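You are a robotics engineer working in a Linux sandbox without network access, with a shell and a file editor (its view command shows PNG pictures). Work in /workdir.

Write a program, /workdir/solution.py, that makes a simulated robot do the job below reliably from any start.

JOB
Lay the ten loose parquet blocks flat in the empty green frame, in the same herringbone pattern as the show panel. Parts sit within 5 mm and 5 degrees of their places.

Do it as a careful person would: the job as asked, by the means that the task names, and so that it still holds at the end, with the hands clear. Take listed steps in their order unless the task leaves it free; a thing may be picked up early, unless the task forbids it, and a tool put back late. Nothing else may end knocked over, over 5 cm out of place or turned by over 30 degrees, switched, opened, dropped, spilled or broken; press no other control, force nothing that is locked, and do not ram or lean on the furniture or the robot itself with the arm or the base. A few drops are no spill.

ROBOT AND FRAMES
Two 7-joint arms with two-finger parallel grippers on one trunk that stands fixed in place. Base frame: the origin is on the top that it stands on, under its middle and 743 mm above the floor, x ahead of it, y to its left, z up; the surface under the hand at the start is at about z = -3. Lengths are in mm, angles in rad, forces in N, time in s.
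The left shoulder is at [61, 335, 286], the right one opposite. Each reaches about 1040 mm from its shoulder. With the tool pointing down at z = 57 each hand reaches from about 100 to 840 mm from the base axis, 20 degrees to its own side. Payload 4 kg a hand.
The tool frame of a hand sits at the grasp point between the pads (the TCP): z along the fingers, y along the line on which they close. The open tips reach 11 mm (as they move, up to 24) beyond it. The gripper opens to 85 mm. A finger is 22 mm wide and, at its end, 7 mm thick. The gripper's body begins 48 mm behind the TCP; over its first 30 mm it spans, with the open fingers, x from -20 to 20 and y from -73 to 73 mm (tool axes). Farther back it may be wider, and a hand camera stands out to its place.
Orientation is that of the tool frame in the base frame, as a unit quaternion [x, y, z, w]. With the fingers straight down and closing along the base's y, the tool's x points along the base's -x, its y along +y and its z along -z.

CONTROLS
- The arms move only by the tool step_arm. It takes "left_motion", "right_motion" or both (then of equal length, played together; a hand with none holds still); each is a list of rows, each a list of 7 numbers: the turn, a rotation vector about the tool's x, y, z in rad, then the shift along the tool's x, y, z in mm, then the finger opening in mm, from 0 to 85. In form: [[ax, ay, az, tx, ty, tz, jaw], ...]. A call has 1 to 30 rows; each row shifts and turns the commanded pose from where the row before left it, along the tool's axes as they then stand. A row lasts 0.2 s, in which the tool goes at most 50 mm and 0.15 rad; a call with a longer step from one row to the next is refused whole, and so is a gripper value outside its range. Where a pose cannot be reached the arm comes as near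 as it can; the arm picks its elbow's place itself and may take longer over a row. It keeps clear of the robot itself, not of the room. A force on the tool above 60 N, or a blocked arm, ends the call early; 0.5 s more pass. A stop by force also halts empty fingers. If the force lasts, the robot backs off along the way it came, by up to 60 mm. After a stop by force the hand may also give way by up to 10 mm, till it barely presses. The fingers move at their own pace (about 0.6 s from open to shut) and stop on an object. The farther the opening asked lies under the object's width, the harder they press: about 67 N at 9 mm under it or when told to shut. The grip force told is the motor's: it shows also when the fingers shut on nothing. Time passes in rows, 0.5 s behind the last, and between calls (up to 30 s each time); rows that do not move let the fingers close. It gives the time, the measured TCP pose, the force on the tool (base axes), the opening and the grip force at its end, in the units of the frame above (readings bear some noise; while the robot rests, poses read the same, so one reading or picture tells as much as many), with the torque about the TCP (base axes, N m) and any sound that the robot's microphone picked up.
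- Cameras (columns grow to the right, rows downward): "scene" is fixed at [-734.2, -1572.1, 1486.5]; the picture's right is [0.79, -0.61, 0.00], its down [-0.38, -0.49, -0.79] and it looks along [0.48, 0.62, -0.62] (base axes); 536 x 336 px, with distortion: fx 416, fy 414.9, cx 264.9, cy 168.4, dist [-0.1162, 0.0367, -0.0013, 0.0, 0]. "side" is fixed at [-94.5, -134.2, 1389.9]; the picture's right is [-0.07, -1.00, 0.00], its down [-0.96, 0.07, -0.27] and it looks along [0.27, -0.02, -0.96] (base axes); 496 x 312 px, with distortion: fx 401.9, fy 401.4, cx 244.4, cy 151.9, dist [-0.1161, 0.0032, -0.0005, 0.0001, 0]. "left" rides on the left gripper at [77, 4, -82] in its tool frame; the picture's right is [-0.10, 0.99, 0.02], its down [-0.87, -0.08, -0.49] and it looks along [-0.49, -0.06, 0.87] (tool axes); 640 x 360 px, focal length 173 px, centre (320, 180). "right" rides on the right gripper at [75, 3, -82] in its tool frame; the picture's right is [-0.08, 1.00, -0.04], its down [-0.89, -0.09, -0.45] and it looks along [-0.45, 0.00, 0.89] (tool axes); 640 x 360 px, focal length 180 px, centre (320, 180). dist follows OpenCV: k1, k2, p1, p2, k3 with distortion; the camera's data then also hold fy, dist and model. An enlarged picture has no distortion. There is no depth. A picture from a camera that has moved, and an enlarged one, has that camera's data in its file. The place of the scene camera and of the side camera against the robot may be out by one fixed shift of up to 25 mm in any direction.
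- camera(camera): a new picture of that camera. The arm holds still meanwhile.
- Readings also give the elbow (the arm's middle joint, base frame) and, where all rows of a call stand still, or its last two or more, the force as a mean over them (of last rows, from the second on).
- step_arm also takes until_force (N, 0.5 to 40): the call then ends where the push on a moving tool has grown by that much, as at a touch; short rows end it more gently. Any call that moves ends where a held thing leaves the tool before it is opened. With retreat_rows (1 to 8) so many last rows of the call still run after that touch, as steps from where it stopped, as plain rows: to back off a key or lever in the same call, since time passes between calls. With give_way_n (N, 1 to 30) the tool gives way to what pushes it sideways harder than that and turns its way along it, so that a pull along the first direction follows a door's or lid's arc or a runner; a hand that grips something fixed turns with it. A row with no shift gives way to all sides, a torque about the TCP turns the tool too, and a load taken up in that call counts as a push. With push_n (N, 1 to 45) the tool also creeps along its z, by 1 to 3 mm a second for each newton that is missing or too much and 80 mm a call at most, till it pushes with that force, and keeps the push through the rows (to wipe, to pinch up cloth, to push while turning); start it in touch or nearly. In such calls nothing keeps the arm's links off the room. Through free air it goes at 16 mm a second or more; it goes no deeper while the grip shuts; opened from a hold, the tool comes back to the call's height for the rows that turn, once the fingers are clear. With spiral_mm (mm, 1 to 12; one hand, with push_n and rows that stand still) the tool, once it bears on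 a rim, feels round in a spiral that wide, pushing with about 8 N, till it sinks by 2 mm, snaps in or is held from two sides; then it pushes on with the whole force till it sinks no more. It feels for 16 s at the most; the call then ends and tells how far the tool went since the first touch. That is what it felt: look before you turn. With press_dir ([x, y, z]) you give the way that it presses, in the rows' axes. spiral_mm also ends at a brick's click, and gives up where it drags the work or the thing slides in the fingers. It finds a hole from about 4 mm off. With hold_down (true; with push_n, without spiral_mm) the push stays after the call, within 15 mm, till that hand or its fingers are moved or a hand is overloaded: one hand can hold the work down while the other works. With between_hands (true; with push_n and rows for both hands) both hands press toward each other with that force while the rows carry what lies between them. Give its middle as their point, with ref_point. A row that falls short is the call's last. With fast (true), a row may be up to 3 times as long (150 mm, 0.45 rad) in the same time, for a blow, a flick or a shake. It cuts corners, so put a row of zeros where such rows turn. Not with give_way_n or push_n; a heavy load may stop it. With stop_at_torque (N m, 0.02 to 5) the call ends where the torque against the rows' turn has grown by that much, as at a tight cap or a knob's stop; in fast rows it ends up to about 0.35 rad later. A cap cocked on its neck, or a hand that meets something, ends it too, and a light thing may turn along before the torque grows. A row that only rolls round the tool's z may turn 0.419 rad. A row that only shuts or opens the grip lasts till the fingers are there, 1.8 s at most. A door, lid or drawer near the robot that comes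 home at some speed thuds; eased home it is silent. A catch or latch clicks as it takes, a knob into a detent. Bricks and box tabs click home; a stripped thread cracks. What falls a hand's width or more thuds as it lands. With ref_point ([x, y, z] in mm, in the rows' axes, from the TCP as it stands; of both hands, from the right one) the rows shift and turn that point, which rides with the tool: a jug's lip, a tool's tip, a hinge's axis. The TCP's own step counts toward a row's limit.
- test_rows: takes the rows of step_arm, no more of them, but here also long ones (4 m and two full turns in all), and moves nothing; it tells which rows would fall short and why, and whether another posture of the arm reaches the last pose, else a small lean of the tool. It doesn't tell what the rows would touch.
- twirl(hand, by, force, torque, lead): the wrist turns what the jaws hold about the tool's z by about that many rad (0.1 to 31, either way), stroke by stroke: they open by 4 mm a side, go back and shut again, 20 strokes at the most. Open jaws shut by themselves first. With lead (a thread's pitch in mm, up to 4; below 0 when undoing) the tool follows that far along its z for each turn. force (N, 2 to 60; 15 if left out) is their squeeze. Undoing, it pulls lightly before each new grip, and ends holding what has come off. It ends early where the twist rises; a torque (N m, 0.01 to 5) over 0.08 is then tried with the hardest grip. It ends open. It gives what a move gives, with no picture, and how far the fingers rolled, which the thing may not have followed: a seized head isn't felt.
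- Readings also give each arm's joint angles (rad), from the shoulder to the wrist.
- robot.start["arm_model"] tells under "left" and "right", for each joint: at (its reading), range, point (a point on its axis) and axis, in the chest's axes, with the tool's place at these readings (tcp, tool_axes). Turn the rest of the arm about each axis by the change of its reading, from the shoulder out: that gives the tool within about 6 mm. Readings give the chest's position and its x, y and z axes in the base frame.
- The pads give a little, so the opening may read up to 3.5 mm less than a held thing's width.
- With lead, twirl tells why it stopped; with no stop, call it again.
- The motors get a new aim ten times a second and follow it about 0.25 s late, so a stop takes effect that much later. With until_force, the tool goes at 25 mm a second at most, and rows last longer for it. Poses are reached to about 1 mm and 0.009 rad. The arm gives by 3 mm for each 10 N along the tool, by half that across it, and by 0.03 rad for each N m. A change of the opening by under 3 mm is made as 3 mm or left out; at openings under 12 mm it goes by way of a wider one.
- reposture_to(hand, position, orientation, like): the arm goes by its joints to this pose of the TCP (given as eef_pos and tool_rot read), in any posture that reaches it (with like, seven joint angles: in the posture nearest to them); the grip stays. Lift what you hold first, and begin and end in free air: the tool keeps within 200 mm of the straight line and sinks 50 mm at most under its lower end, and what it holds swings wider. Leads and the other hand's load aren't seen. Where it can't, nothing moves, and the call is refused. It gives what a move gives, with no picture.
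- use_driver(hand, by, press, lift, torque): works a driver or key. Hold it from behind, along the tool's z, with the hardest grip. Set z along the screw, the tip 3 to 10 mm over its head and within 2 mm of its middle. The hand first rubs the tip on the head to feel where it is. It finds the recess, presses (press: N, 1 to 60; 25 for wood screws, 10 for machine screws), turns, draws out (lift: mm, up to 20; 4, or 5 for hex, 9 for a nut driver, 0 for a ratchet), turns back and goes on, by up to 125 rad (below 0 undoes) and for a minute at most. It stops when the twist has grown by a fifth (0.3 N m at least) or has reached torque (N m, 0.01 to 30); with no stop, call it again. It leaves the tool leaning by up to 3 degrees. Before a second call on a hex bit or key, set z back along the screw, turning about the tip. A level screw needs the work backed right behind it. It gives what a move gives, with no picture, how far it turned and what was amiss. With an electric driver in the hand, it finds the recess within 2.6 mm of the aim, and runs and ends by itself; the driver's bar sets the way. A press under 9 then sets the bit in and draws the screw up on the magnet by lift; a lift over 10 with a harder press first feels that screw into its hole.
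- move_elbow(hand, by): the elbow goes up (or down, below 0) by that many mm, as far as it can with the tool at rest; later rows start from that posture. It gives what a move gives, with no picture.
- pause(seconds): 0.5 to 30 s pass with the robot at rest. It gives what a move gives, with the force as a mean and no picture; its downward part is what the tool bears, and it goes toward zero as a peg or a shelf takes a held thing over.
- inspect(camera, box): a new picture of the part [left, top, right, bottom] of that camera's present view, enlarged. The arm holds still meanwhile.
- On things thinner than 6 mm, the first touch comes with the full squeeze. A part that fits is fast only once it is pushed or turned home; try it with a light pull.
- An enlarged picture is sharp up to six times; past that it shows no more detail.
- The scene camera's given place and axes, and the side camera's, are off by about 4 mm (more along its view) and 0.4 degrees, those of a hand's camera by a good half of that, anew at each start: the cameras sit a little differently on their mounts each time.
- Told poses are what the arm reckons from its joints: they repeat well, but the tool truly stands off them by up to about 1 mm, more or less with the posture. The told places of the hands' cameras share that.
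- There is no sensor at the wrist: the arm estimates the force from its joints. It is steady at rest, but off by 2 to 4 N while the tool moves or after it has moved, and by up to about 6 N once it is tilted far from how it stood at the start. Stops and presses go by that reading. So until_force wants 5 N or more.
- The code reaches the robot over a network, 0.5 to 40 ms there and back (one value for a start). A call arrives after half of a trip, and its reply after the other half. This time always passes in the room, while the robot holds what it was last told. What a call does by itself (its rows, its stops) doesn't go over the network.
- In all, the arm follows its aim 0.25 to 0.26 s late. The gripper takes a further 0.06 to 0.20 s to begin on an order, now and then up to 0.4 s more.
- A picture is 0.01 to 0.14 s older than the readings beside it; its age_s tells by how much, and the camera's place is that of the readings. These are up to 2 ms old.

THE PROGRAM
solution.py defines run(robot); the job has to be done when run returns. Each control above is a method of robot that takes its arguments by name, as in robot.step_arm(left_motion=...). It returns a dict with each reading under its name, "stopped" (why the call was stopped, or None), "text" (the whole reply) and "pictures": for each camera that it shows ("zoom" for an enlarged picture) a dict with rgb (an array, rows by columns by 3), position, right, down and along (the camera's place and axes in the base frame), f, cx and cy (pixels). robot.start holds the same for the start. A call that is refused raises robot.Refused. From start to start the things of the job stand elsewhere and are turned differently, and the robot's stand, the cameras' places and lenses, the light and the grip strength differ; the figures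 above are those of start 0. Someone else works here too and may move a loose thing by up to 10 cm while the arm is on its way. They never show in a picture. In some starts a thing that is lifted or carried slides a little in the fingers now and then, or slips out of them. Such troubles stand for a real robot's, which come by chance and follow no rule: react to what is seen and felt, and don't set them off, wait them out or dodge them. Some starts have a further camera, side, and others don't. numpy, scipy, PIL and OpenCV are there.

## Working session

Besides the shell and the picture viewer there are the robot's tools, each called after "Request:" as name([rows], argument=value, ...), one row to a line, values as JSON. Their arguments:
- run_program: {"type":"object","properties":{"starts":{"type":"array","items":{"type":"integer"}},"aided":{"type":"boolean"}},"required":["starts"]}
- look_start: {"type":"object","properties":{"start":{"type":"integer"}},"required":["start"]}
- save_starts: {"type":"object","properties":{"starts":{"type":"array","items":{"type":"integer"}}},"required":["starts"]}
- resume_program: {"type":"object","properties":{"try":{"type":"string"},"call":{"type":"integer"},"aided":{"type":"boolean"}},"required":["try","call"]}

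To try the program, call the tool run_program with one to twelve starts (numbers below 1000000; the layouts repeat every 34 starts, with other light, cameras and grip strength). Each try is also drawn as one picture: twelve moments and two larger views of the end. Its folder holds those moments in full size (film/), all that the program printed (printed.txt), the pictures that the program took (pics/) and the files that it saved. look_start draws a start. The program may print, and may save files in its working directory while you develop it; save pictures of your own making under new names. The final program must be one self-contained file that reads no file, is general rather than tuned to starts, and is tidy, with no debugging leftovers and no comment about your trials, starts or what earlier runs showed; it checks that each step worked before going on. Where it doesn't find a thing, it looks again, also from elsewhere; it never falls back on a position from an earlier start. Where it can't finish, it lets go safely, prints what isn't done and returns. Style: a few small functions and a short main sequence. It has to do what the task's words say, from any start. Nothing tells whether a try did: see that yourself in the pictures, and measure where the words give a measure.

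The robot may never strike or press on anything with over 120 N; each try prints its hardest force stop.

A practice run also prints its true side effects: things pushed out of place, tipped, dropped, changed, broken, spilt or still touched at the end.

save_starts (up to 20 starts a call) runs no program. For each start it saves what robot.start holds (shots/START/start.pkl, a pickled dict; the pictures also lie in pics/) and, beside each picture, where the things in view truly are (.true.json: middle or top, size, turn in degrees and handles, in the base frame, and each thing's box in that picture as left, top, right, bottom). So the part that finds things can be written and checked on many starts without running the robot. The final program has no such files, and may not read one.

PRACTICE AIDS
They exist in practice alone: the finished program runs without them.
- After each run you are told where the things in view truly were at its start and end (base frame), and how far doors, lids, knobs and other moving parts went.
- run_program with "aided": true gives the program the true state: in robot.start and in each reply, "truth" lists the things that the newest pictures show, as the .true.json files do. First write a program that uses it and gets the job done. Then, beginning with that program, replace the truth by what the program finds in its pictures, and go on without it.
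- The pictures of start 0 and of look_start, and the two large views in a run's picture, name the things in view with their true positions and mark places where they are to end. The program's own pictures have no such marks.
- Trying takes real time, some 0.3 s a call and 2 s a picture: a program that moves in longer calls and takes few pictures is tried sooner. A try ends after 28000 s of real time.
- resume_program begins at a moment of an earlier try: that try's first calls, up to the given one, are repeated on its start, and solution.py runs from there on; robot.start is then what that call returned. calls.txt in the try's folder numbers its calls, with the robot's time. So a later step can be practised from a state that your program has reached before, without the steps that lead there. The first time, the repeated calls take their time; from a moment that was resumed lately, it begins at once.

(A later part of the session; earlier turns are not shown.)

```bash
cd /workdir && cat src/d_site.py && grep -n "def wood_share" -A25 src/b_view.py
```

```text
# ---------------------------------------------------------------- what is known of the room

UNSEEN_HEIGHT, CLUTTER_HEIGHT = 310.0, 170.0
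POST = [Rod((0, 0, 0), (0, 0, 45), 50), Box(level(-26, 0, 96), np.array([96, 26, 14])),
        Rod((-2, 0, 105), (-258, 0, 905), 22)]


class Site:
    """The arms, the table and the things on it."""

    def __init__(self, robot):
        self.arms = [Arm(robot, name) for name in ("left", "right")]
        self.frame, self.scale, self.oak_tone = level(), 1.0, 0.0
        self.panel, self.walls, self.pattern, self.slots, self.laid, self.loose = [], [], [], [], [], []
        self.plan = self.bare = self.free = self.from_clutter = self.from_edge = self.unexplained = None
        self.failures, self.doubts, self.shoves = [], [], 0
        self.surveyed = self.height_felt = False

    @property
    def table(self):
        return self.frame[2, 3]

    @property
    def width(self):
        return (PITCH - JOINT) * self.scale

    @property
    def open_slots(self):
        return self.slots[len(self.laid):]

    @property
    def strays(self):
        return [block for block in self.loose if not self.on_table(block)]

    def missing(self):
        """The kinds of the blocks that are still needed, but not known to lie anywhere."""
        return Counter(slot.kind for slot in self.open_slots) - Counter(block.kind for block in self.loose)

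    def on_table(self, block):
        return block.bounds()[1][2] < self.table + THICKNESS * self.scale + 6

    def misfit(self, block):
        """How far a block stands out of the slot that is to be filled next."""
        slot = self.open_slots[0].carried_by(self.frame)
        return slot.distance(block.points()).max() if block.kind == slot.kind and not block.on_edge else np.inf

    def homeward(self, block):
        """The level shift that takes a block down into that slot and up against its neighbours."""
        shift = (self.frame @ level(-2, -2) @ self.open_slots[0].pose - block.pose)[:3, 3] + 8 * block.pose[:3, 2]
        return shift * (1, 1, 0) * (1 + 2 / norm(shift[:2]))

    def flat_on_table(self, placed):
        return level(*placed[:2, 3], self.table + THICKNESS * self.scale / 2, yaw_of(placed))

    def frame_part(self, x, y, half, height):
        return Box(self.frame @ pose(np.multiply((x, y, height / 2), self.scale)),
                   np.multiply((*half, height / 2), self.scale))

    def frame_box(self):
        return self.frame_part(0, 0, RIM_OUTER, RIM_HEIGHT)

    def blocks(self):
        return self.loose + [slot.carried_by(self.frame) for slot in self.laid]

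    def low_things(self):
        (x, y), wall = (RIM_OUTER + RIM_INNER) / 2, (RIM_OUTER - RIM_INNER)[0] / 2
        parts = [self.frame_part(0, 0, RIM_OUTER, FLOOR_HEIGHT)]
        for side in (-1, 1):
            parts += [self.frame_part(side * x, 0, (wall, RIM_OUTER[1]), RIM_HEIGHT),
                      self.frame_part(0, side * y, (RIM_OUTER[0], wall), RIM_HEIGHT)]
        return parts + self.blocks()

    def footings(self):
        """The parts of the panel and the robot that stand on the table."""
        return self.panel[:1] + POST[:1] + [part for arm in self.arms for part in arm.base()]

    def could_lie(self, block, overlap):
        """Whether such a block is missing, and overlaps no known thing by more than this."""
        rooms = [thing.distance(block.points(5)).min() for thing in self.low_things() + self.footings()]
        return block.kind in self.missing() and min(*rooms, block.bounds()[0][2] - self.table) > -overlap

    def robot_parts(self, arm):
        """The parts of the robot that stand still while this arm moves."""
        return POST + [part for each in self.arms for part in each.base() + (each.rods() if each is not arm else [])]

    def tall_things(self, arm):
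        return self.panel + self.walls + self.robot_parts(arm)

    def clearances(self, arm, joints, opening, held):
        """For each posture, the room to low things, to tall things, to the table's edge and to clutter.

        Clutter is whatever may stand where no bare table has been seen.
        """
        centres, radii = arm.balls(joints, opening, held)
        height = centres[..., 2] - self.table
        tall = np.min([thing.distance(centres) for thing in self.tall_things(arm)], 0)
        if self.from_clutter is None:
            low = edge = clutter = height - UNSEEN_HEIGHT
        else:
            low = np.min([height] + [thing.distance(centres) for thing in self.low_things()], 0)
            edge = self.plan.lookup(self.from_edge, centres)
            clutter = np.maximum(self.plan.lookup(self.from_clutter, centres), height - CLUTTER_HEIGHT)
        return (np.stack([low, tall, edge, clutter], 1) - radii).min(2)

    def study(self, arm):
        """A view from where the hand stands, sorted by material and without the robot."""
        view = arm.look()
        for part in self.robot_parts(arm) + arm.rods()[:2]:
            view.cover(part.points(8))
        view.sort_pixels(self.oak_tone)
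        return view

    def read_panel(self, views):
        """Learn the pattern, and the tone that parts light wood from dark. Level faces catch a little more light."""
        foot, size = find_panel(views, self.frame)
        if (inv(self.frame) @ foot)[1, 3] < 0:
            self.frame = self.frame @ level(yaw=np.pi)
        self.panel, tones = panel_boxes(foot, size), cell_tones(views, panel_face(foot, size), size)
        self.pattern = read_pattern(tones)
        self.slots, self.oak_tone = packed(laying_order(self.pattern), self.scale), tones.mean() + 0.1
        for view in views:
            view.sort_pixels(self.oak_tone)

    def track_frame(self, views, doubt=1.0):
        """Measure the frame anew, which is known to about doubt mm. Returns it at the height where it is seen."""
        box = self.frame_box()
        seen, agreement = fit_box(views, box, (doubt, doubt, 0.7, 0.001, 0.001, doubt / 200), (5 + doubt, 4, 2))
        if agreement < 0.45:
            raise Setback("the frame is not where it was")
        change = inv(box.pose) @ seen
        self.frame = self.frame @ level(*change[:2, 3], 0, yaw_of(change))
        return seen @ level(z=-box.half[2])

    def find_frame_again(self, views):
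        found = best_trial(lambda x: ring_score(views, self.frame @ level(*x.T), np.full(len(x), self.scale)),
                           np.zeros(4), (130, 130, 0, 0.8), 20000)[0]
        self.frame = self.frame @ level(*found)
        self.track_frame(views, doubt=4.0)

    def map_table(self, views, earlier):
        """Find the blocks that lie flat on the table, its free parts, its edges and what remains unexplained.

        Blocks that were seen earlier are kept unless the bare table shows in their place.
        """
        plan = self.plan = Plan(views, (350, 0), 1000, 3, self.table, self.table + THICKNESS * self.scale)
        standing = self.footings() + self.panel[1:] + [POST[1], self.frame_box()]
        known = np.any([plan.inside(thing.points(), 10) for thing in standing], 0)
        self.bare = plan.table if self.bare is None else self.bare | plan.table
        top = plan.inside(plan.points[plan.thick(self.bare, 30) | known])
        self.from_edge, self.walls = plan.signed_depth(top), self.walls or find_walls(views, plan.points[top])
        fits = [(block, *fit_box(views, block, (4, 4, 0.1, 1e-4, 1e-4, 0.1), (9, 5)))
                for block in plan.blocks(top, self.scale)]
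        for block, seen, agreement in sorted(fits, key=lambda fit: -fit[2]):
            block.pose = self.flat_on_table(seen)
            if agreement > 0.75 and self.could_lie(block, 4.5):
                self.loose.append(block)
        for block in earlier:
            hidden = plan.table[plan.inside(block.points())].mean() < 0.15
            if hidden and self.on_table(block) and self.could_lie(block, 4.5):
                self.loose.append(block)
        known |= np.any([plan.inside(block.points(), 10) for block in self.loose], 0)
        self.free = plan.depth(~plan.thick(~plan.table & ~known, 12))
        squared = plan.inside(cv2.boxPoints(cv2.minAreaRect(plan.points[top, :2].astype(np.float32))))
        self.from_clutter = plan.signed_depth(~plan.thick(squared & ~known & ~plan.thick(self.bare, 7), 18))
        wood = plan.solid & ~plan.thick(plan.solid, 40)
        self.unexplained = ndimage.gaussian_filter((self.free == 0) * (self.from_edge > 25) * (1.0 + 3 * wood), 5)

    def seek_missing(self, views, spot):
        """Seek the missing blocks in close views of a spot, however they may lie."""
        while self.missing():
            relief = np.max([np.where(self.plan.inside(thing.points()), thing.bounds()[1][2], self.table)
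                             for thing in self.low_things() + self.panel[:1]], 0)
            guesses = [Block(level(*spot), block_half(cells, self.scale)[axes], cells, oak)
                       for cells, oak in self.missing() for axes in ([0, 1, 2], [0, 2, 1])]
            fits = [find_stray(views, guess, partial(self.plan.lookup, relief), self.blocks()) for guess in guesses]
            block, agreement = max(((block, agreement * self.could_lie(block, 7)) for block, agreement in fits),
                                   key=lambda fit: fit[1])
            print("DEV stray", spot, len(views), [round(fit[1], 2) for fit in fits], round(agreement, 2), block.kind, block.on_edge, block.centre, block.pose[2, :2])
            if agreement < 0.7:
                break
            self.loose.append(replace(block, pose=self.flat_on_table(block.pose)) if self.on_table(block) else block)

    def search_spot(self, views, spot):
        """Seek the missing blocks about a spot. Forget those that don't show there, unless one may lie on them."""
        self.seek_missing(views, spot)
        shown = [block for block in self.loose
                 if norm(block.centre[:2] - spot) > 110 or fit_box(views, block, LYING_FLAT, (5, 2))[1] > 0.75]
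        if shown != self.loose and not self.strays:
            self.loose = shown
            self.seek_missing(views, spot)


def laying_order(pieces):
    """The pieces in such an order that each one can be pushed toward the first corner against those before it."""
    def rests_on(piece, other):
        reach = sum(np.array((cells, 1) if oak else (1, cells)) for _, _, cells, oak in (piece, other)) / 2
        return other is not piece and (np.abs(np.subtract(piece[:2], other[:2]) - 0.25) < reach).all()

    order, left = [], list(pieces)
    while left:
        order.append(min(left, key=lambda piece: (sum(rests_on(piece, other) for other in left), sum(piece[:2]))))
        left.remove(order[-1])
    return order


def packed(pieces, scale):
    """The pieces' slots in the frame, each pushed up against the rim or the ones before it."""
    slots = []
    for column, row, cells, oak in pieces:
        centre = np.multiply((column * PITCH, row * PITCH, FLOOR_HEIGHT + THICKNESS / 2), scale)
        slot = Block(level(*centre, 0 if oak else np.pi / 2), block_half(cells, scale), cells, oak)
        (low, high), stop = slot.bounds(), -RIM_INNER * scale
        for other_low, other_high in (other.bounds() for other in slots):
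            overlap = np.minimum(high, other_high) - np.maximum(low, other_low)
            stop = np.where(overlap[1::-1] > PITCH / 2, np.maximum(stop, other_high[:2]), stop)
        slots.append(slot.carried_by(level(*stop - low[:2])))
    return slots


365:def wood_share(views, block):
366-    """How much of the block's top shows wood of its colour."""
367-    top = moved(block.pose, lattice(*[np.linspace(-0.8, 0.8, 5)] * 2, [1]) * block.half)
368-    wood = sum(view.sample(view.wood_like(block), top).sum() for view in views)
369-    return wood / max(sum(view.sample(1, top).sum() for view in views), 1)
370-
371-
372-def find_stray(views, block, relief, others):
373-    """The block as it lies, up to a hand's width from the guess and resting on anything, and how well it agrees."""
374-    top = lattice(np.linspace(-0.85, 0.85, 2 * block.cells + 1), (-0.6, 0.6), [1]) * block.half
375-    rim, outward = outline(block.half, block.half[2], 4)
376-    clues = []
377-    for view in views:
378-        wood = view.wood_like(block)
379-        fresh = wood & ~np.any([view.hull(other.points()) for other in others if other.oak == block.oak], 0)
380-        clues.append((view, wood - 0.5 + fresh / 2, np.log(view.rgb.sum(2) + 20)))
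381-
382-    def score(poses):
383-        total, face, sides = 0, moved(poses, top), [moved(poses, rim + step * outward) for step in (-4, 4)]
384-        for view, merit, light in clues:
385-            inner, outer = (view.sample(light, points) for points in sides)
386-            edges = np.minimum(np.abs(inner - outer) / 0.25, 1) * (inner * outer > 0)
387-            total += view.sample(merit, face).mean(1) + (edges - view.sample(merit == 1, sides[1]) / 2).mean(1)
388-        return total
389-
390-    best, agreement = block, -1
```

```bash
cd /workdir && cat src/a_head.py src/b_view.py
```

```text
"""Lay the loose parquet blocks in the green frame, in the pattern of the show panel.

Lengths are in mm, angles in rad, poses are 4 x 4 matrices in the base frame.
"""
from collections import Counter
from contextlib import suppress
from dataclasses import dataclass, replace
from functools import partial
from itertools import product

import cv2
import numpy as np
from numpy.linalg import inv, norm
from scipy import ndimage
from scipy.optimize import least_squares
from scipy.sparse.csgraph import dijkstra
from scipy.spatial.transform import Rotation

# Proportions of the parquet set; its scale is measured.
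PITCH, JOINT, THICKNESS = 48.0, 0.8, 22.0
COLUMNS, ROWS = 6, 4
RIM_OUTER, RIM_INNER = np.array([162.2, 114.2]), np.array([144.2, 96.2])
FLOOR_HEIGHT, RIM_HEIGHT = 12.0, 26.0
PANEL_TILT, PANEL_FACE, PANEL_FOOT = 1.085, (0.0, -42.5, 134.0), (180.0, 105.0)

GREEN, WARM, BRIGHT = (-1, 2, -1), (1, 0, -1), (0.4, 0.4, 0.4)
RANDOM = np.random.default_rng(0)


class Setback(Exception):
    """A step did not work out."""


class Refusal(Setback):
    """A move could not be begun."""


# ---------------------------------------------------------------- geometry

def pose(position=(0, 0, 0), rotvec=(0, 0, 0)):
    """Pose from a position and a rotation vector; both may be stacks."""
    position, rotvec = np.broadcast_arrays(np.array(position, float), np.array(rotvec, float))
    stack = position.shape[:-1]
    result = np.tile(np.eye(4), stack + (1, 1))
    result[..., :3, :3] = Rotation.from_rotvec(rotvec.reshape(-1, 3).copy()).as_matrix().reshape(stack + (3, 3))
    result[..., :3, 3] = position
    return result


def level(x=0.0, y=0.0, z=0.0, yaw=0.0):
    """Pose that is turned about z only."""
    x, y, z, yaw = np.broadcast_arrays(x, y, z, yaw)
    return pose(np.stack([x, y, z], -1), np.stack([0 * yaw, 0 * yaw, yaw], -1))


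def nudge(values):
    """Pose from six numbers: a shift and a rotation vector."""
    return pose(values[..., :3], values[..., 3:6])


def moved(poses, points):
    return points @ np.swapaxes(poses[..., :3, :3], -1, -2) + poses[..., None, :3, 3]


def rotvec_of(poses):
    return Rotation.from_matrix(poses[..., :3, :3]).as_rotvec()


def yaw_of(placed):
    return np.arctan2(placed[1, 0], placed[0, 0])


def lattice(*axes):
    return np.array(list(product(*axes)), float)


def outline(half, z, count):
    """Points round a level rectangle, so many a side, and the outward direction at each."""
    steps = (np.arange(count) + 0.5) / count * 2 - 1
    unit = np.vstack([lattice(steps, (-1, 1), [0]), lattice((-1, 1), steps, [0])])
    return unit * (half[0], half[1], 0) + (0, 0, z), np.trunc(unit)


@dataclass(eq=False)
class Box:
    pose: np.ndarray
    half: np.ndarray
    tint, bevel = GREEN, 0.0

    @property
    def centre(self):
        return self.pose[:3, 3]

    def carried_by(self, base):
        return replace(self, pose=base @ self.pose)

    def points(self, count=2):
        return moved(self.pose, lattice(*[np.linspace(-1, 1, count)] * 3) * self.half)

    def bounds(self):
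        return self.points().min(0), self.points().max(0)

    def distance(self, points):
        """Signed distance of the points from the surface."""
        beyond = np.abs((points - self.centre) @ self.pose[:3, :3]) - self.half
        return norm(np.maximum(beyond, 0), axis=-1) + np.minimum(beyond.max(-1), 0)


class Rod:
    """A cylinder with round ends."""

    def __init__(self, start, end, radius):
        self.start, self.span, self.radius = np.array(start, float), np.subtract(end, start), radius

    def points(self, count=2):
        around = lattice(*[(-1, -0.4, 0.4, 1)] * 3)
        around *= self.radius / norm(around, axis=1, keepdims=True)
        return np.vstack([self.start + share * self.span + around for share in np.linspace(0, 1, count)])

    def distance(self, points):
        share = np.clip((points - self.start) @ self.span / (self.span @ self.span), 0, 1)
        return norm(points - self.start - share[..., None] * self.span, axis=-1) - self.radius


@dataclass(eq=False)
class Block(Box):
    """A block, or its place in the pattern. Its x runs along the grain."""
    cells: int
    oak: bool
    tint, bevel = WARM, 1.0

    @property
    def kind(self):
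        return self.cells, bool(self.oak)

    @property
    def on_edge(self):
        return self.half[2] > self.half[1]


def block_half(cells, scale):
    return np.array([cells * PITCH - JOINT, PITCH - JOINT, THICKNESS]) * scale / 2


# ---------------------------------------------------------------- pictures

ANY_WAY, LYING_FLAT = (5, 5, 5, 0.1, 0.1, 0.1), (5, 5, 1, 1e-4, 1e-4, 0.1)
RIM = Box(level(z=RIM_HEIGHT / 2), np.r_[RIM_OUTER, RIM_HEIGHT / 2])


def camera_pose(picture):
    axes = np.transpose([picture[key] for key in ("right", "down", "along")])
    return pose(picture["position"], Rotation.from_matrix(axes).as_rotvec())


class View:
    """A picture of a hand camera."""

    def __init__(self, picture, arm):
        self.arm, self.tool, self.told = arm, arm.pose, camera_pose(picture)
        self.focal, self.middle = picture["f"], np.array([picture["cx"], picture["cy"]]) - 0.5
        self.rgb = cv2.GaussianBlur(np.asarray(picture["rgb"], np.float32), (0, 0), 0.7)
        self.clear = np.ones(self.rgb.shape[:2], np.uint8)
        palm = lattice((-20, 20), (-73, 73), (-48, -75))
        for part in finger_points(arm.opening, 1) + finger_points(arm.opening, -1) + [palm]:
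            self.cover(moved(self.tool, part))

    @property
    def pose(self):
        return self.told @ self.arm.mount_error

    def project(self, points):
        local = moved(inv(self.pose), points)
        return self.middle + self.focal * local[..., :2] / np.maximum(local[..., 2:], 1.0)

    def hull(self, points):
        """The pixels within the hull of these points."""
        points, mask = points[moved(inv(self.pose), points)[:, 2] > 10], np.zeros_like(self.clear)
        if len(points):
            cv2.fillConvexPoly(mask, cv2.convexHull(self.project(points).round().astype(np.int32)), 1)
        return mask > 0

    def cover(self, points):
        self.clear[self.hull(points)] = 0

    def sample(self, image, points):
        """The image's values where the points appear; zero where they are not in view."""
        column, row = np.moveaxis(self.project(points).round().astype(int), -1, 0)
        height, width = self.clear.shape
        inside = (column >= 0) & (column < width) & (row >= 0) & (row < height)
        return (image * self.clear)[row * inside, column * inside] * inside

    def table_colour(self):
        """The table is the bluest large surface within reach."""
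        below = lattice(*[range(-150, 150, 8)] * 2, [0]) + self.tool[:3, 3] * (1, 1, 0)
        spots = np.vstack([below, lattice(range(-50, 800, 8), range(-650, 650, 8), [0])])
        colours = np.stack([self.sample(self.rgb[..., k], spots) for k in range(3)], -1)
        colours = colours[colours.min(1) > 30]
        red, green, blue = np.log(colours).T
        blueness = np.where(2 * green - red - blue < 0.24, blue - red, -1)
        return np.median(colours[blueness >= np.percentile(blueness, 85) - 0.08], 0)

    def sort_pixels(self, oak_tone):
        """Tell the materials apart by how their colours differ from the table's."""
        red, green, blue = np.moveaxis(np.log(self.rgb / self.table_colour() + 0.04), -1, 0)
        self.warmth, light = red - blue, (red + green + blue) / 3
        self.green = (green - red > 0.1) & (2 * green - red - blue > 0.15)
        self.table = (np.abs(self.warmth) < 0.14) & (light > -0.8) & ~self.green
        self.wood = self.warmth > np.interp(light, (-0.45, -0.15), (0.31, 0.44))
        self.tone = self.wood * (light + 0.6 * self.warmth)
        self.oak = self.wood & (self.tone > oak_tone)

    def wood_like(self, block):
        return self.wood & (self.oak == block.oak)


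def top_edges(view, box, placed):
    """Points on the edges of a box's top, and for each its normal in the picture, pixels a mm, tint and blur.

    Brightness is the tint where the box's darker side shows. A mere sliver of that side blurs the edge.
    """
    points, outward = outline(box.half, box.half[2], 24)
    stack = [points, points + np.cross(outward, (0, 0, 1)), points + outward, points - (0, 0, 1)]
    pixels, ahead, *beside = view.project(moved(placed, np.stack(stack)))
    normals = (ahead - pixels)[:, ::-1] * (1, -1) / (norm(ahead - pixels, axis=1, keepdims=True) + 1e-9)
    out, down = ((beside - pixels) * normals).sum(2)
    side = down[:, None] * 2 * box.half[2]
    sliver, tints = (side > 0) & (side < 4), np.where(side < 4, box.tint, BRIGHT)
    in_view = view.sample(1, moved(placed, points)) > 0
    points -= outward * box.bevel * np.where(side < 4, 0.4, 1) + sliver * (0, 0, box.half[2])
    return [values[in_view] for values in (points, normals, np.hypot(out, down / 2), tints, 1 + sliver * side / 2)]


def nearest_edges(view, pixels, normals, reach, tints):
    """How far along each normal the picture has its clearest edge, and a weight for it.

    Edges count far more where the tint is stronger on their inner side; without tints, where the colour first changes.
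    """
    offsets = np.arange(-reach.max(initial=2) - 3, reach.max(initial=2) + 3.1, 0.5)
    sideways = np.multiply.outer((-1.5, 0, 1.5), normals[:, ::-1] * (1, -1))[:, :, None]
    spots = np.moveaxis(pixels[:, None] + offsets[:, None] * normals[:, None] + sideways, -1, 0)[::-1]
    profiles = np.stack([ndimage.map_coordinates(view.rgb[..., k], spots, order=1).mean(0) for k in range(3)], -1)
    usable = ndimage.minimum_filter1d(ndimage.map_coordinates(view.clear, spots, order=0).min(0), 13)[:, 6:-6]
    colours, offsets = np.log(profiles + 6), offsets[6:-6]
    if tints is None:
        changed = np.maximum.accumulate(np.abs(colours - colours[:, :1]).max(-1), 1).clip(0, 0.45)
        sign = changed[:, 9:-3] - changed[:, 3:-9]
    else:
        sign = ((colours[:, :-12] - colours[:, 12:]) * tints[:, None]).sum(-1)
    contrast = norm(profiles[:, 7:-5] - profiles[:, 5:-7], axis=-1) * usable
    merit = np.sqrt(contrast) * np.clip(sign / 0.25, 0.2, 1)
    away = np.abs(offsets / reach[:, None])
    peak = (merit * (1 - 0.4 * away ** 2) * (away < 1.1)).argmax(1)
    near = np.abs(np.arange(len(offsets)) - peak[:, None]) <= 3
    crest = np.maximum(contrast - 0.7 * (contrast * near).max(1, keepdims=True), 0) * near + 1e-9
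    return crest @ offsets / crest.sum(1), np.minimum(merit[np.arange(len(peak)), peak] / 3, 1)


def fit_edges(views, box, place, spread, reaches, by_tint=True):
    """Fit the numbers x, which are about 0 +- spread, so that a box at place(x, view) lies on the pictures' edges.

    Edges are sought within each reach in turn. Returns x and the share of the box's outline that agrees with it.
    """
    spread = np.array(spread, float)
    x = np.zeros(len(spread))
    for reach in reaches:
        matches, weights, spans = [], [], []
        for view in views:
            points, normals, zoom, tints, blur = top_edges(view, box, place(x, view))
            pixels, span = view.project(moved(place(x, view), points)), np.clip(reach * zoom, 2, 30)
            offsets, weight = nearest_edges(view, pixels, normals, span, tints if by_tint else None)
            matches.append((view, points, normals / blur, pixels + offsets[:, None] * normals))
            weights, spans = np.r_[weights, weight], np.r_[spans, span]

        def misses(x):
            return np.concatenate([((view.project(moved(place(x, view), points)) - found) * normals).sum(1)
                                   for view, points, normals, found in matches])

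        for _ in range(3):
            trust = weights / np.sqrt(1 + (4 * misses(x) / spans) ** 2)
            x = least_squares(lambda x: np.r_[misses(x) * trust, x / spread], x, x_scale=spread, max_nfev=3).x
    return x, ((np.abs(misses(x)) < spans / 2) & (weights > 0.2)).sum() / max((weights > 0).sum(), 20)


def best_trial(score, centre, spread, count):
    """Maximise a score of several numbers by random trials that close in on the best ones."""
    spread = np.array(spread, float)
    trials = centre + RANDOM.uniform(-1, 1, (count, len(spread))) * spread
    step = spread * 2 * count ** (-1 / len(spread))
    for _ in range(14):
        scores = np.concatenate([score(part) for part in np.array_split(trials, len(trials) // 4000 + 1)])
        best = trials[np.argsort(-scores)[:20]]
        trials = np.repeat(best, 30, 0)
        trials += RANDOM.normal(size=trials.shape) * step * RANDOM.uniform(0.1, 1, (len(trials), 1))
        trials = np.vstack([best, np.clip(trials, centre - spread, centre + spread)])
        step *= 0.75
    return best[0], scores.max()


def ring_score(views, poses, scales):
    """How much greener the rim of a frame at these poses is than what lies beside it."""
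    middle = (RIM_OUTER + RIM_INNER) / 2
    points = np.vstack([outline(middle + offset, RIM_HEIGHT - 3, 4)[0] for offset in (-4, 4, -20, 20)])
    weights = np.repeat([1, 1, -0.5, -0.5], 16) / 32
    placed = moved(poses, points * scales[:, None, None])
    return sum(view.sample(view.green, placed) @ weights for view in views)


def rim_pose(frame, scale):
    """What places and sizes RIM for a frame with this pose and scale."""
    return frame @ np.diag([scale] * 3 + [1]) @ RIM.pose


def find_frame(views):
    """The likeliest pose (on the table, x along the long side) and scale of the frame."""
    found, _ = best_trial(lambda x: ring_score(views, level(*x.T[:4]), x[:, 4]),
                          (400, 0, -5, 0, 1), (300, 480, 10, np.pi / 2 + 0.1, 0.12), 60000)
    return level(*found[:4]), found[4]


def calibrate(views, arms, frame, scale):
    """Fit the frame and the cameras' seats on their mounts together. Returns the frame's pose and scale."""
    def place(x, view):
        error = nudge(x[5:].reshape(2, 6)[arms.index(view.arm)])
        return view.pose @ inv(view.pose @ error) @ rim_pose(frame @ level(*x[:4]), scale + x[4])

    spread = [5, 5, 5, 0.03, 0.03] + [2.5, 2.5, 3.5, 0.004, 0.004, 0.004] * 2
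    x, agreement = fit_edges(views, RIM, place, spread, (12, 6, 3, 1))
    if agreement < 0.5:
        raise Setback("the green frame was not found")
    for arm, error in zip(arms, x[5:].reshape(2, 6)):
        arm.mount_error = arm.mount_error @ nudge(error)
    return frame @ level(*x[:4]), scale + x[4]


def fit_box(views, box, spread, reaches=(10, 5, 2, 1)):
    """The pose near the box's own that fits the views best, and the share of its outline that agrees."""
    x, agreement = fit_edges(views, box, lambda x, _: box.pose @ nudge(x), spread, reaches, not isinstance(box, Block))
    return box.pose @ nudge(x), agreement


def grain_runs_across(view, block):
    """Whether the streaks on the block's top run along its y. Second differences leave out broad shading."""
    steps = np.linspace(-0.8, 0.8, 80)
    spots = moved(block.pose, lattice(steps, steps, [1]) * block.half)
    face = np.ma.log(view.sample(view.rgb.sum(2), spots).reshape(80, 80))
    along, across = (np.ma.std((part[10:] - 2 * part[5:-5] + part[:-10]).mean(1)) for part in (face.T, face))
    return across > along


def panel_face(foot, scale):
    """Pose of the surface of the panel's blocks."""
    return foot @ pose(np.multiply.outer(scale, PANEL_FACE), (PANEL_TILT, 0, 0))


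def find_panel(views, frame):
    """Pose of the show panel's foot, and its scale. It stands near the frame and faces it."""
    inside = lattice((-120, -40, 40, 120), (-70, 0, 70), [0])

    def foot(x):
        return frame @ level(yaw=x[..., 0]) @ level(y=x[..., 1], yaw=x[..., 2])

    def back(x):
        return panel_face(foot(x), x[..., 3]) @ level(z=-(FLOOR_HEIGHT + THICKNESS) * x[..., 3])

    def score(x):
        wood = sum(view.sample(view.wood, moved(panel_face(foot(x), x[:, 3]), inside)).mean(1) for view in views)
        return ring_score(views, back(x), x[:, 3]) + 0.2 * wood

    found, best = best_trial(score, (np.pi / 2, 350, 0, 1), (np.pi, 160, 0.7, 0.1), 60000)
    if best < 1.5:
        raise Setback("the show panel was not found")
    found += fit_edges(views, RIM, lambda x, _: rim_pose(back(found + x), found[3] + x[3]),
                       (0.02, 6, 0.03, 0.02), (10, 5, 2))[0]
    return foot(found), found[3]


def panel_boxes(foot, scale):
    face = panel_face(foot, scale)
    parts = ((foot, (0, 0, 5), (*PANEL_FOOT, 5)), (foot, (0, 45, 65), (PANEL_FOOT[0], 60, 65)),
             (face, (0, 0, -17), (*RIM_OUTER, 17)), (face, (0, 24, -41), (PANEL_FOOT[0], 149, 7)))
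    return [Box(base @ pose(np.multiply(at, scale)), np.multiply(half, scale)) for base, at, half in parts]


def cell_tones(views, surface, scale):
    """For each cell of a pattern with this surface: how light the wood is that is seen there."""
    cells = lattice(np.arange(COLUMNS) - (COLUMNS - 1) / 2, np.arange(ROWS) - (ROWS - 1) / 2, [0])
    spots = (cells[:, None] + lattice(*[(-0.25, 0, 0.25)] * 2, [0])) * PITCH * scale
    tone = sum(view.sample(view.tone, moved(surface, spots)).sum(1) for view in views)
    wood = sum(view.sample(view.wood, moved(surface, spots)).sum(1) for view in views)
    return np.where(wood >= 5, tone / np.maximum(wood, 1), np.nan).reshape(COLUMNS, ROWS)


def read_pattern(tones):
    """A pattern's pieces as (column, row, cells, oak): light ones lie along the rows, dark ones across."""
    pieces = []
    for oak, joined in ((True, [[0, 1, 0]] * 3), (False, [[0] * 3, [1] * 3, [0] * 3])):
        labels, count = ndimage.label((tones > tones.mean()) == oak, joined)
        for cells in (np.argwhere(labels == k + 1) for k in range(count)):
            pieces.append((*cells.mean(0) - ((COLUMNS - 1) / 2, (ROWS - 1) / 2), len(cells), oak))
    if np.isnan(tones).any() or len(pieces) != 10 or max(piece[2] for piece in pieces) > 3:
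        raise Setback("the pattern could not be read")
    return pieces


# ---------------------------------------------------------------- what lies on the table

class Plan:
    """A map of the table from above, made from several views."""

    def __init__(self, views, centre, reach, step, foot, top):
        self.corner, self.step = np.subtract(centre, reach), step
        cells = np.moveaxis(np.indices([int(2 * reach / step)] * 2), 0, -1)
        self.points = np.dstack([self.corner + cells * step, np.full(cells.shape[:2], foot)])
        raised = self.points + (0, 0, top - foot)
        table, solid, oak, seen = np.zeros((4, *cells.shape[:2]))
        for view in views:
            weight = (view.pose[2, 3] / norm(self.points - view.pose[:3, 3], axis=-1) ** 2) ** 2
            material = view.table + 2 * view.green + 3 * view.wood + view.oak
            low, high = view.sample(material, self.points), view.sample(material, raised)
            table += low == 1
            stands = (high >= 3) & (low != 1)
            solid += weight * stands
            oak += weight * (stands & (high == 4))
            seen += weight * ((high > 0) | (low == 1))
        self.table = table > 0
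        self.solid, self.oak = solid > 0.55 * seen, oak > 0.5 * solid

    def inside(self, points, margin=0.0):
        """The cells within a margin of the hull of these points."""
        cells = ((points[:, :2] - self.corner) / self.step).round().astype(np.int32)
        mask = cv2.fillConvexPoly(np.zeros(self.table.shape, np.uint8), cv2.convexHull(cells[:, ::-1].copy()), 1)
        return self.depth(mask == 0) <= margin

    def depth(self, mask):
        """How far each cell lies within the mask."""
        return cv2.distanceTransform(mask.astype(np.uint8), cv2.DIST_L2, 5) * self.step

    def signed_depth(self, mask):
        return self.depth(mask) - self.depth(~mask)

    def thick(self, mask, radius):
        """The parts of the mask that a disc of this radius fits into."""
        return self.depth(self.depth(mask) <= radius) <= radius

    def lookup(self, image, points):
        cells = np.clip(((points[..., :2] - self.corner) / self.step).round().astype(int), 0, len(image) - 1)
        return image[cells[..., 0], cells[..., 1]]

    def blocks(self, allowed, scale):
        """The blocks that account for the patches of wood within the allowed cells."""
        labels = ndimage.label(self.thick(self.solid, 8))[0]
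        depth, found = self.depth(labels > 0), []
        for patch in (labels == k for k in np.unique(labels[allowed])[1:]):
            while 11 < depth[patch].max(initial=0) < 56 * scale and allowed[patch].mean() > 0.8:
                block = best_rectangle(self.points[patch], self.step, scale)
                if block is None:
                    break
                covered = patch & self.inside(block.points(), 2)
                block.oak = self.oak[covered].mean() > 0.5
                found.append(block)
                patch &= ~covered
        return found


def find_walls(views, top):
    """A slab for each side of the table top (given by points on it) beyond which there are only wooden boards."""
    middle, size, angle = cv2.minAreaRect(top[:, :2].astype(np.float32))
    walls = []
    for side in range(4):
        edge = level(*middle, top[0, 2], np.radians(angle + 90 * side)) @ level(size[side % 2] / 2)
        above = moved(edge, lattice([0], np.linspace(-0.5, 0.5, 50) * size[1 - side % 2], (30, 60, 90)))
        warmth = np.concatenate([view.sample(view.warmth, above) for view in views])
        if warmth.any() and np.percentile(warmth[warmth != 0], 25) > 0.57:
            walls.append(Box(edge @ level(500), np.array([500, 2000, 2000])))
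    return walls


def best_rectangle(points, step, scale):
    """The block that covers most of these map cells and fewest others, unless it is mostly empty."""
    middle = points.mean(0)
    reach = norm(points - middle, axis=1).max() + 10
    bins = np.arange(-reach, reach, step)
    best, best_gain = None, -0.2
    for yaw in np.radians(np.arange(0, 180, 2)):
        turned = level(*middle, yaw)
        counts = np.histogram2d(*moved(inv(turned), points).T[:2], [bins, bins])[0]
        for cells in (1, 2, 3):
            half = block_half(cells, scale)
            size = (2 * half[:2] / step).round().astype(int)
            fill = ndimage.gaussian_filter(ndimage.uniform_filter(counts, size, mode="constant"), 0.6)
            gain = (fill.max() - 0.55) * cells
            if gain > best_gain:
                x, y = bins[list(np.unravel_index(fill.argmax(), fill.shape))] + size % 2 * step / 2
                best, best_gain = Block(turned @ level(x, y, half[2]), half, cells, False), gain
    return best


def resting_poses(relief, half, x, y, yaw):
    """How a block comes to rest when it is let down at each of these spots. relief tells the heights below."""
    sole = lattice(np.linspace(-1, 1, int(half[0] / 8) + 2), np.linspace(-1, 1, 4), [0]) * (half - 3.5)
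    slopes = lattice(*[(0, -5, 5, -10, 10, -16, 16, -24, 24)] * 2) / half[:2]
    slopes = slopes[norm(slopes, axis=1) < 0.8]
    heights = (relief(moved(level(x, y, 0, yaw), sole))[:, None] - slopes @ sole[:, :2].T).max(2)
    along, across = np.arctan(slopes[heights.argmin(1)]).T
    return level(x, y, heights.min(1), yaw) @ pose(rotvec=np.c_[across, -along, 0 * x]) @ level(z=half[2])


def wood_share(views, block):
    """How much of the block's top shows wood of its colour."""
    top = moved(block.pose, lattice(*[np.linspace(-0.8, 0.8, 5)] * 2, [1]) * block.half)
    wood = sum(view.sample(view.wood_like(block), top).sum() for view in views)
    return wood / max(sum(view.sample(1, top).sum() for view in views), 1)


def find_stray(views, block, relief, others):
    """The block as it lies, up to a hand's width from the guess and resting on anything, and how well it agrees."""
    top = lattice(np.linspace(-0.85, 0.85, 2 * block.cells + 1), (-0.6, 0.6), [1]) * block.half
    rim, outward = outline(block.half, block.half[2], 4)
    clues = []
    for view in views:
        wood = view.wood_like(block)
        fresh = wood & ~np.any([view.hull(other.points()) for other in others if other.oak == block.oak], 0)
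        clues.append((view, wood - 0.5 + fresh / 2, np.log(view.rgb.sum(2) + 20)))

    def score(poses):
        total, face, sides = 0, moved(poses, top), [moved(poses, rim + step * outward) for step in (-4, 4)]
        for view, merit, light in clues:
            inner, outer = (view.sample(light, points) for points in sides)
            edges = np.minimum(np.abs(inner - outer) / 0.25, 1) * (inner * outer > 0)
            total += view.sample(merit, face).mean(1) + (edges - view.sample(merit == 1, sides[1]) / 2).mean(1)
        return total

    best, agreement = block, -1
    for reach, count in ((110, 24000), (25, 4000), (25, 4000)):
        found = best_trial(lambda x: score(resting_poses(relief, block.half, *x.T)),
                           (*best.centre[:2], 0), (reach, reach, np.pi / 2 + 0.1), count)[0]
        rest = resting_poses(relief, block.half, *found[:, None])[0]
        found = best_trial(lambda x: score(rest @ nudge(x)), np.zeros(6), (6, 6, 6, 0.2, 0.15, 0.1), 1000)[0]
        for guess in (rest @ nudge(found), rest):
            seen, share = fit_box(views, replace(block, pose=guess), ANY_WAY, (8, 6, 3, 4))
            if share > agreement:
                best, agreement = replace(block, pose=seen), share
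        if not 0.45 < agreement < 0.85:
            break
    return best, agreement
```

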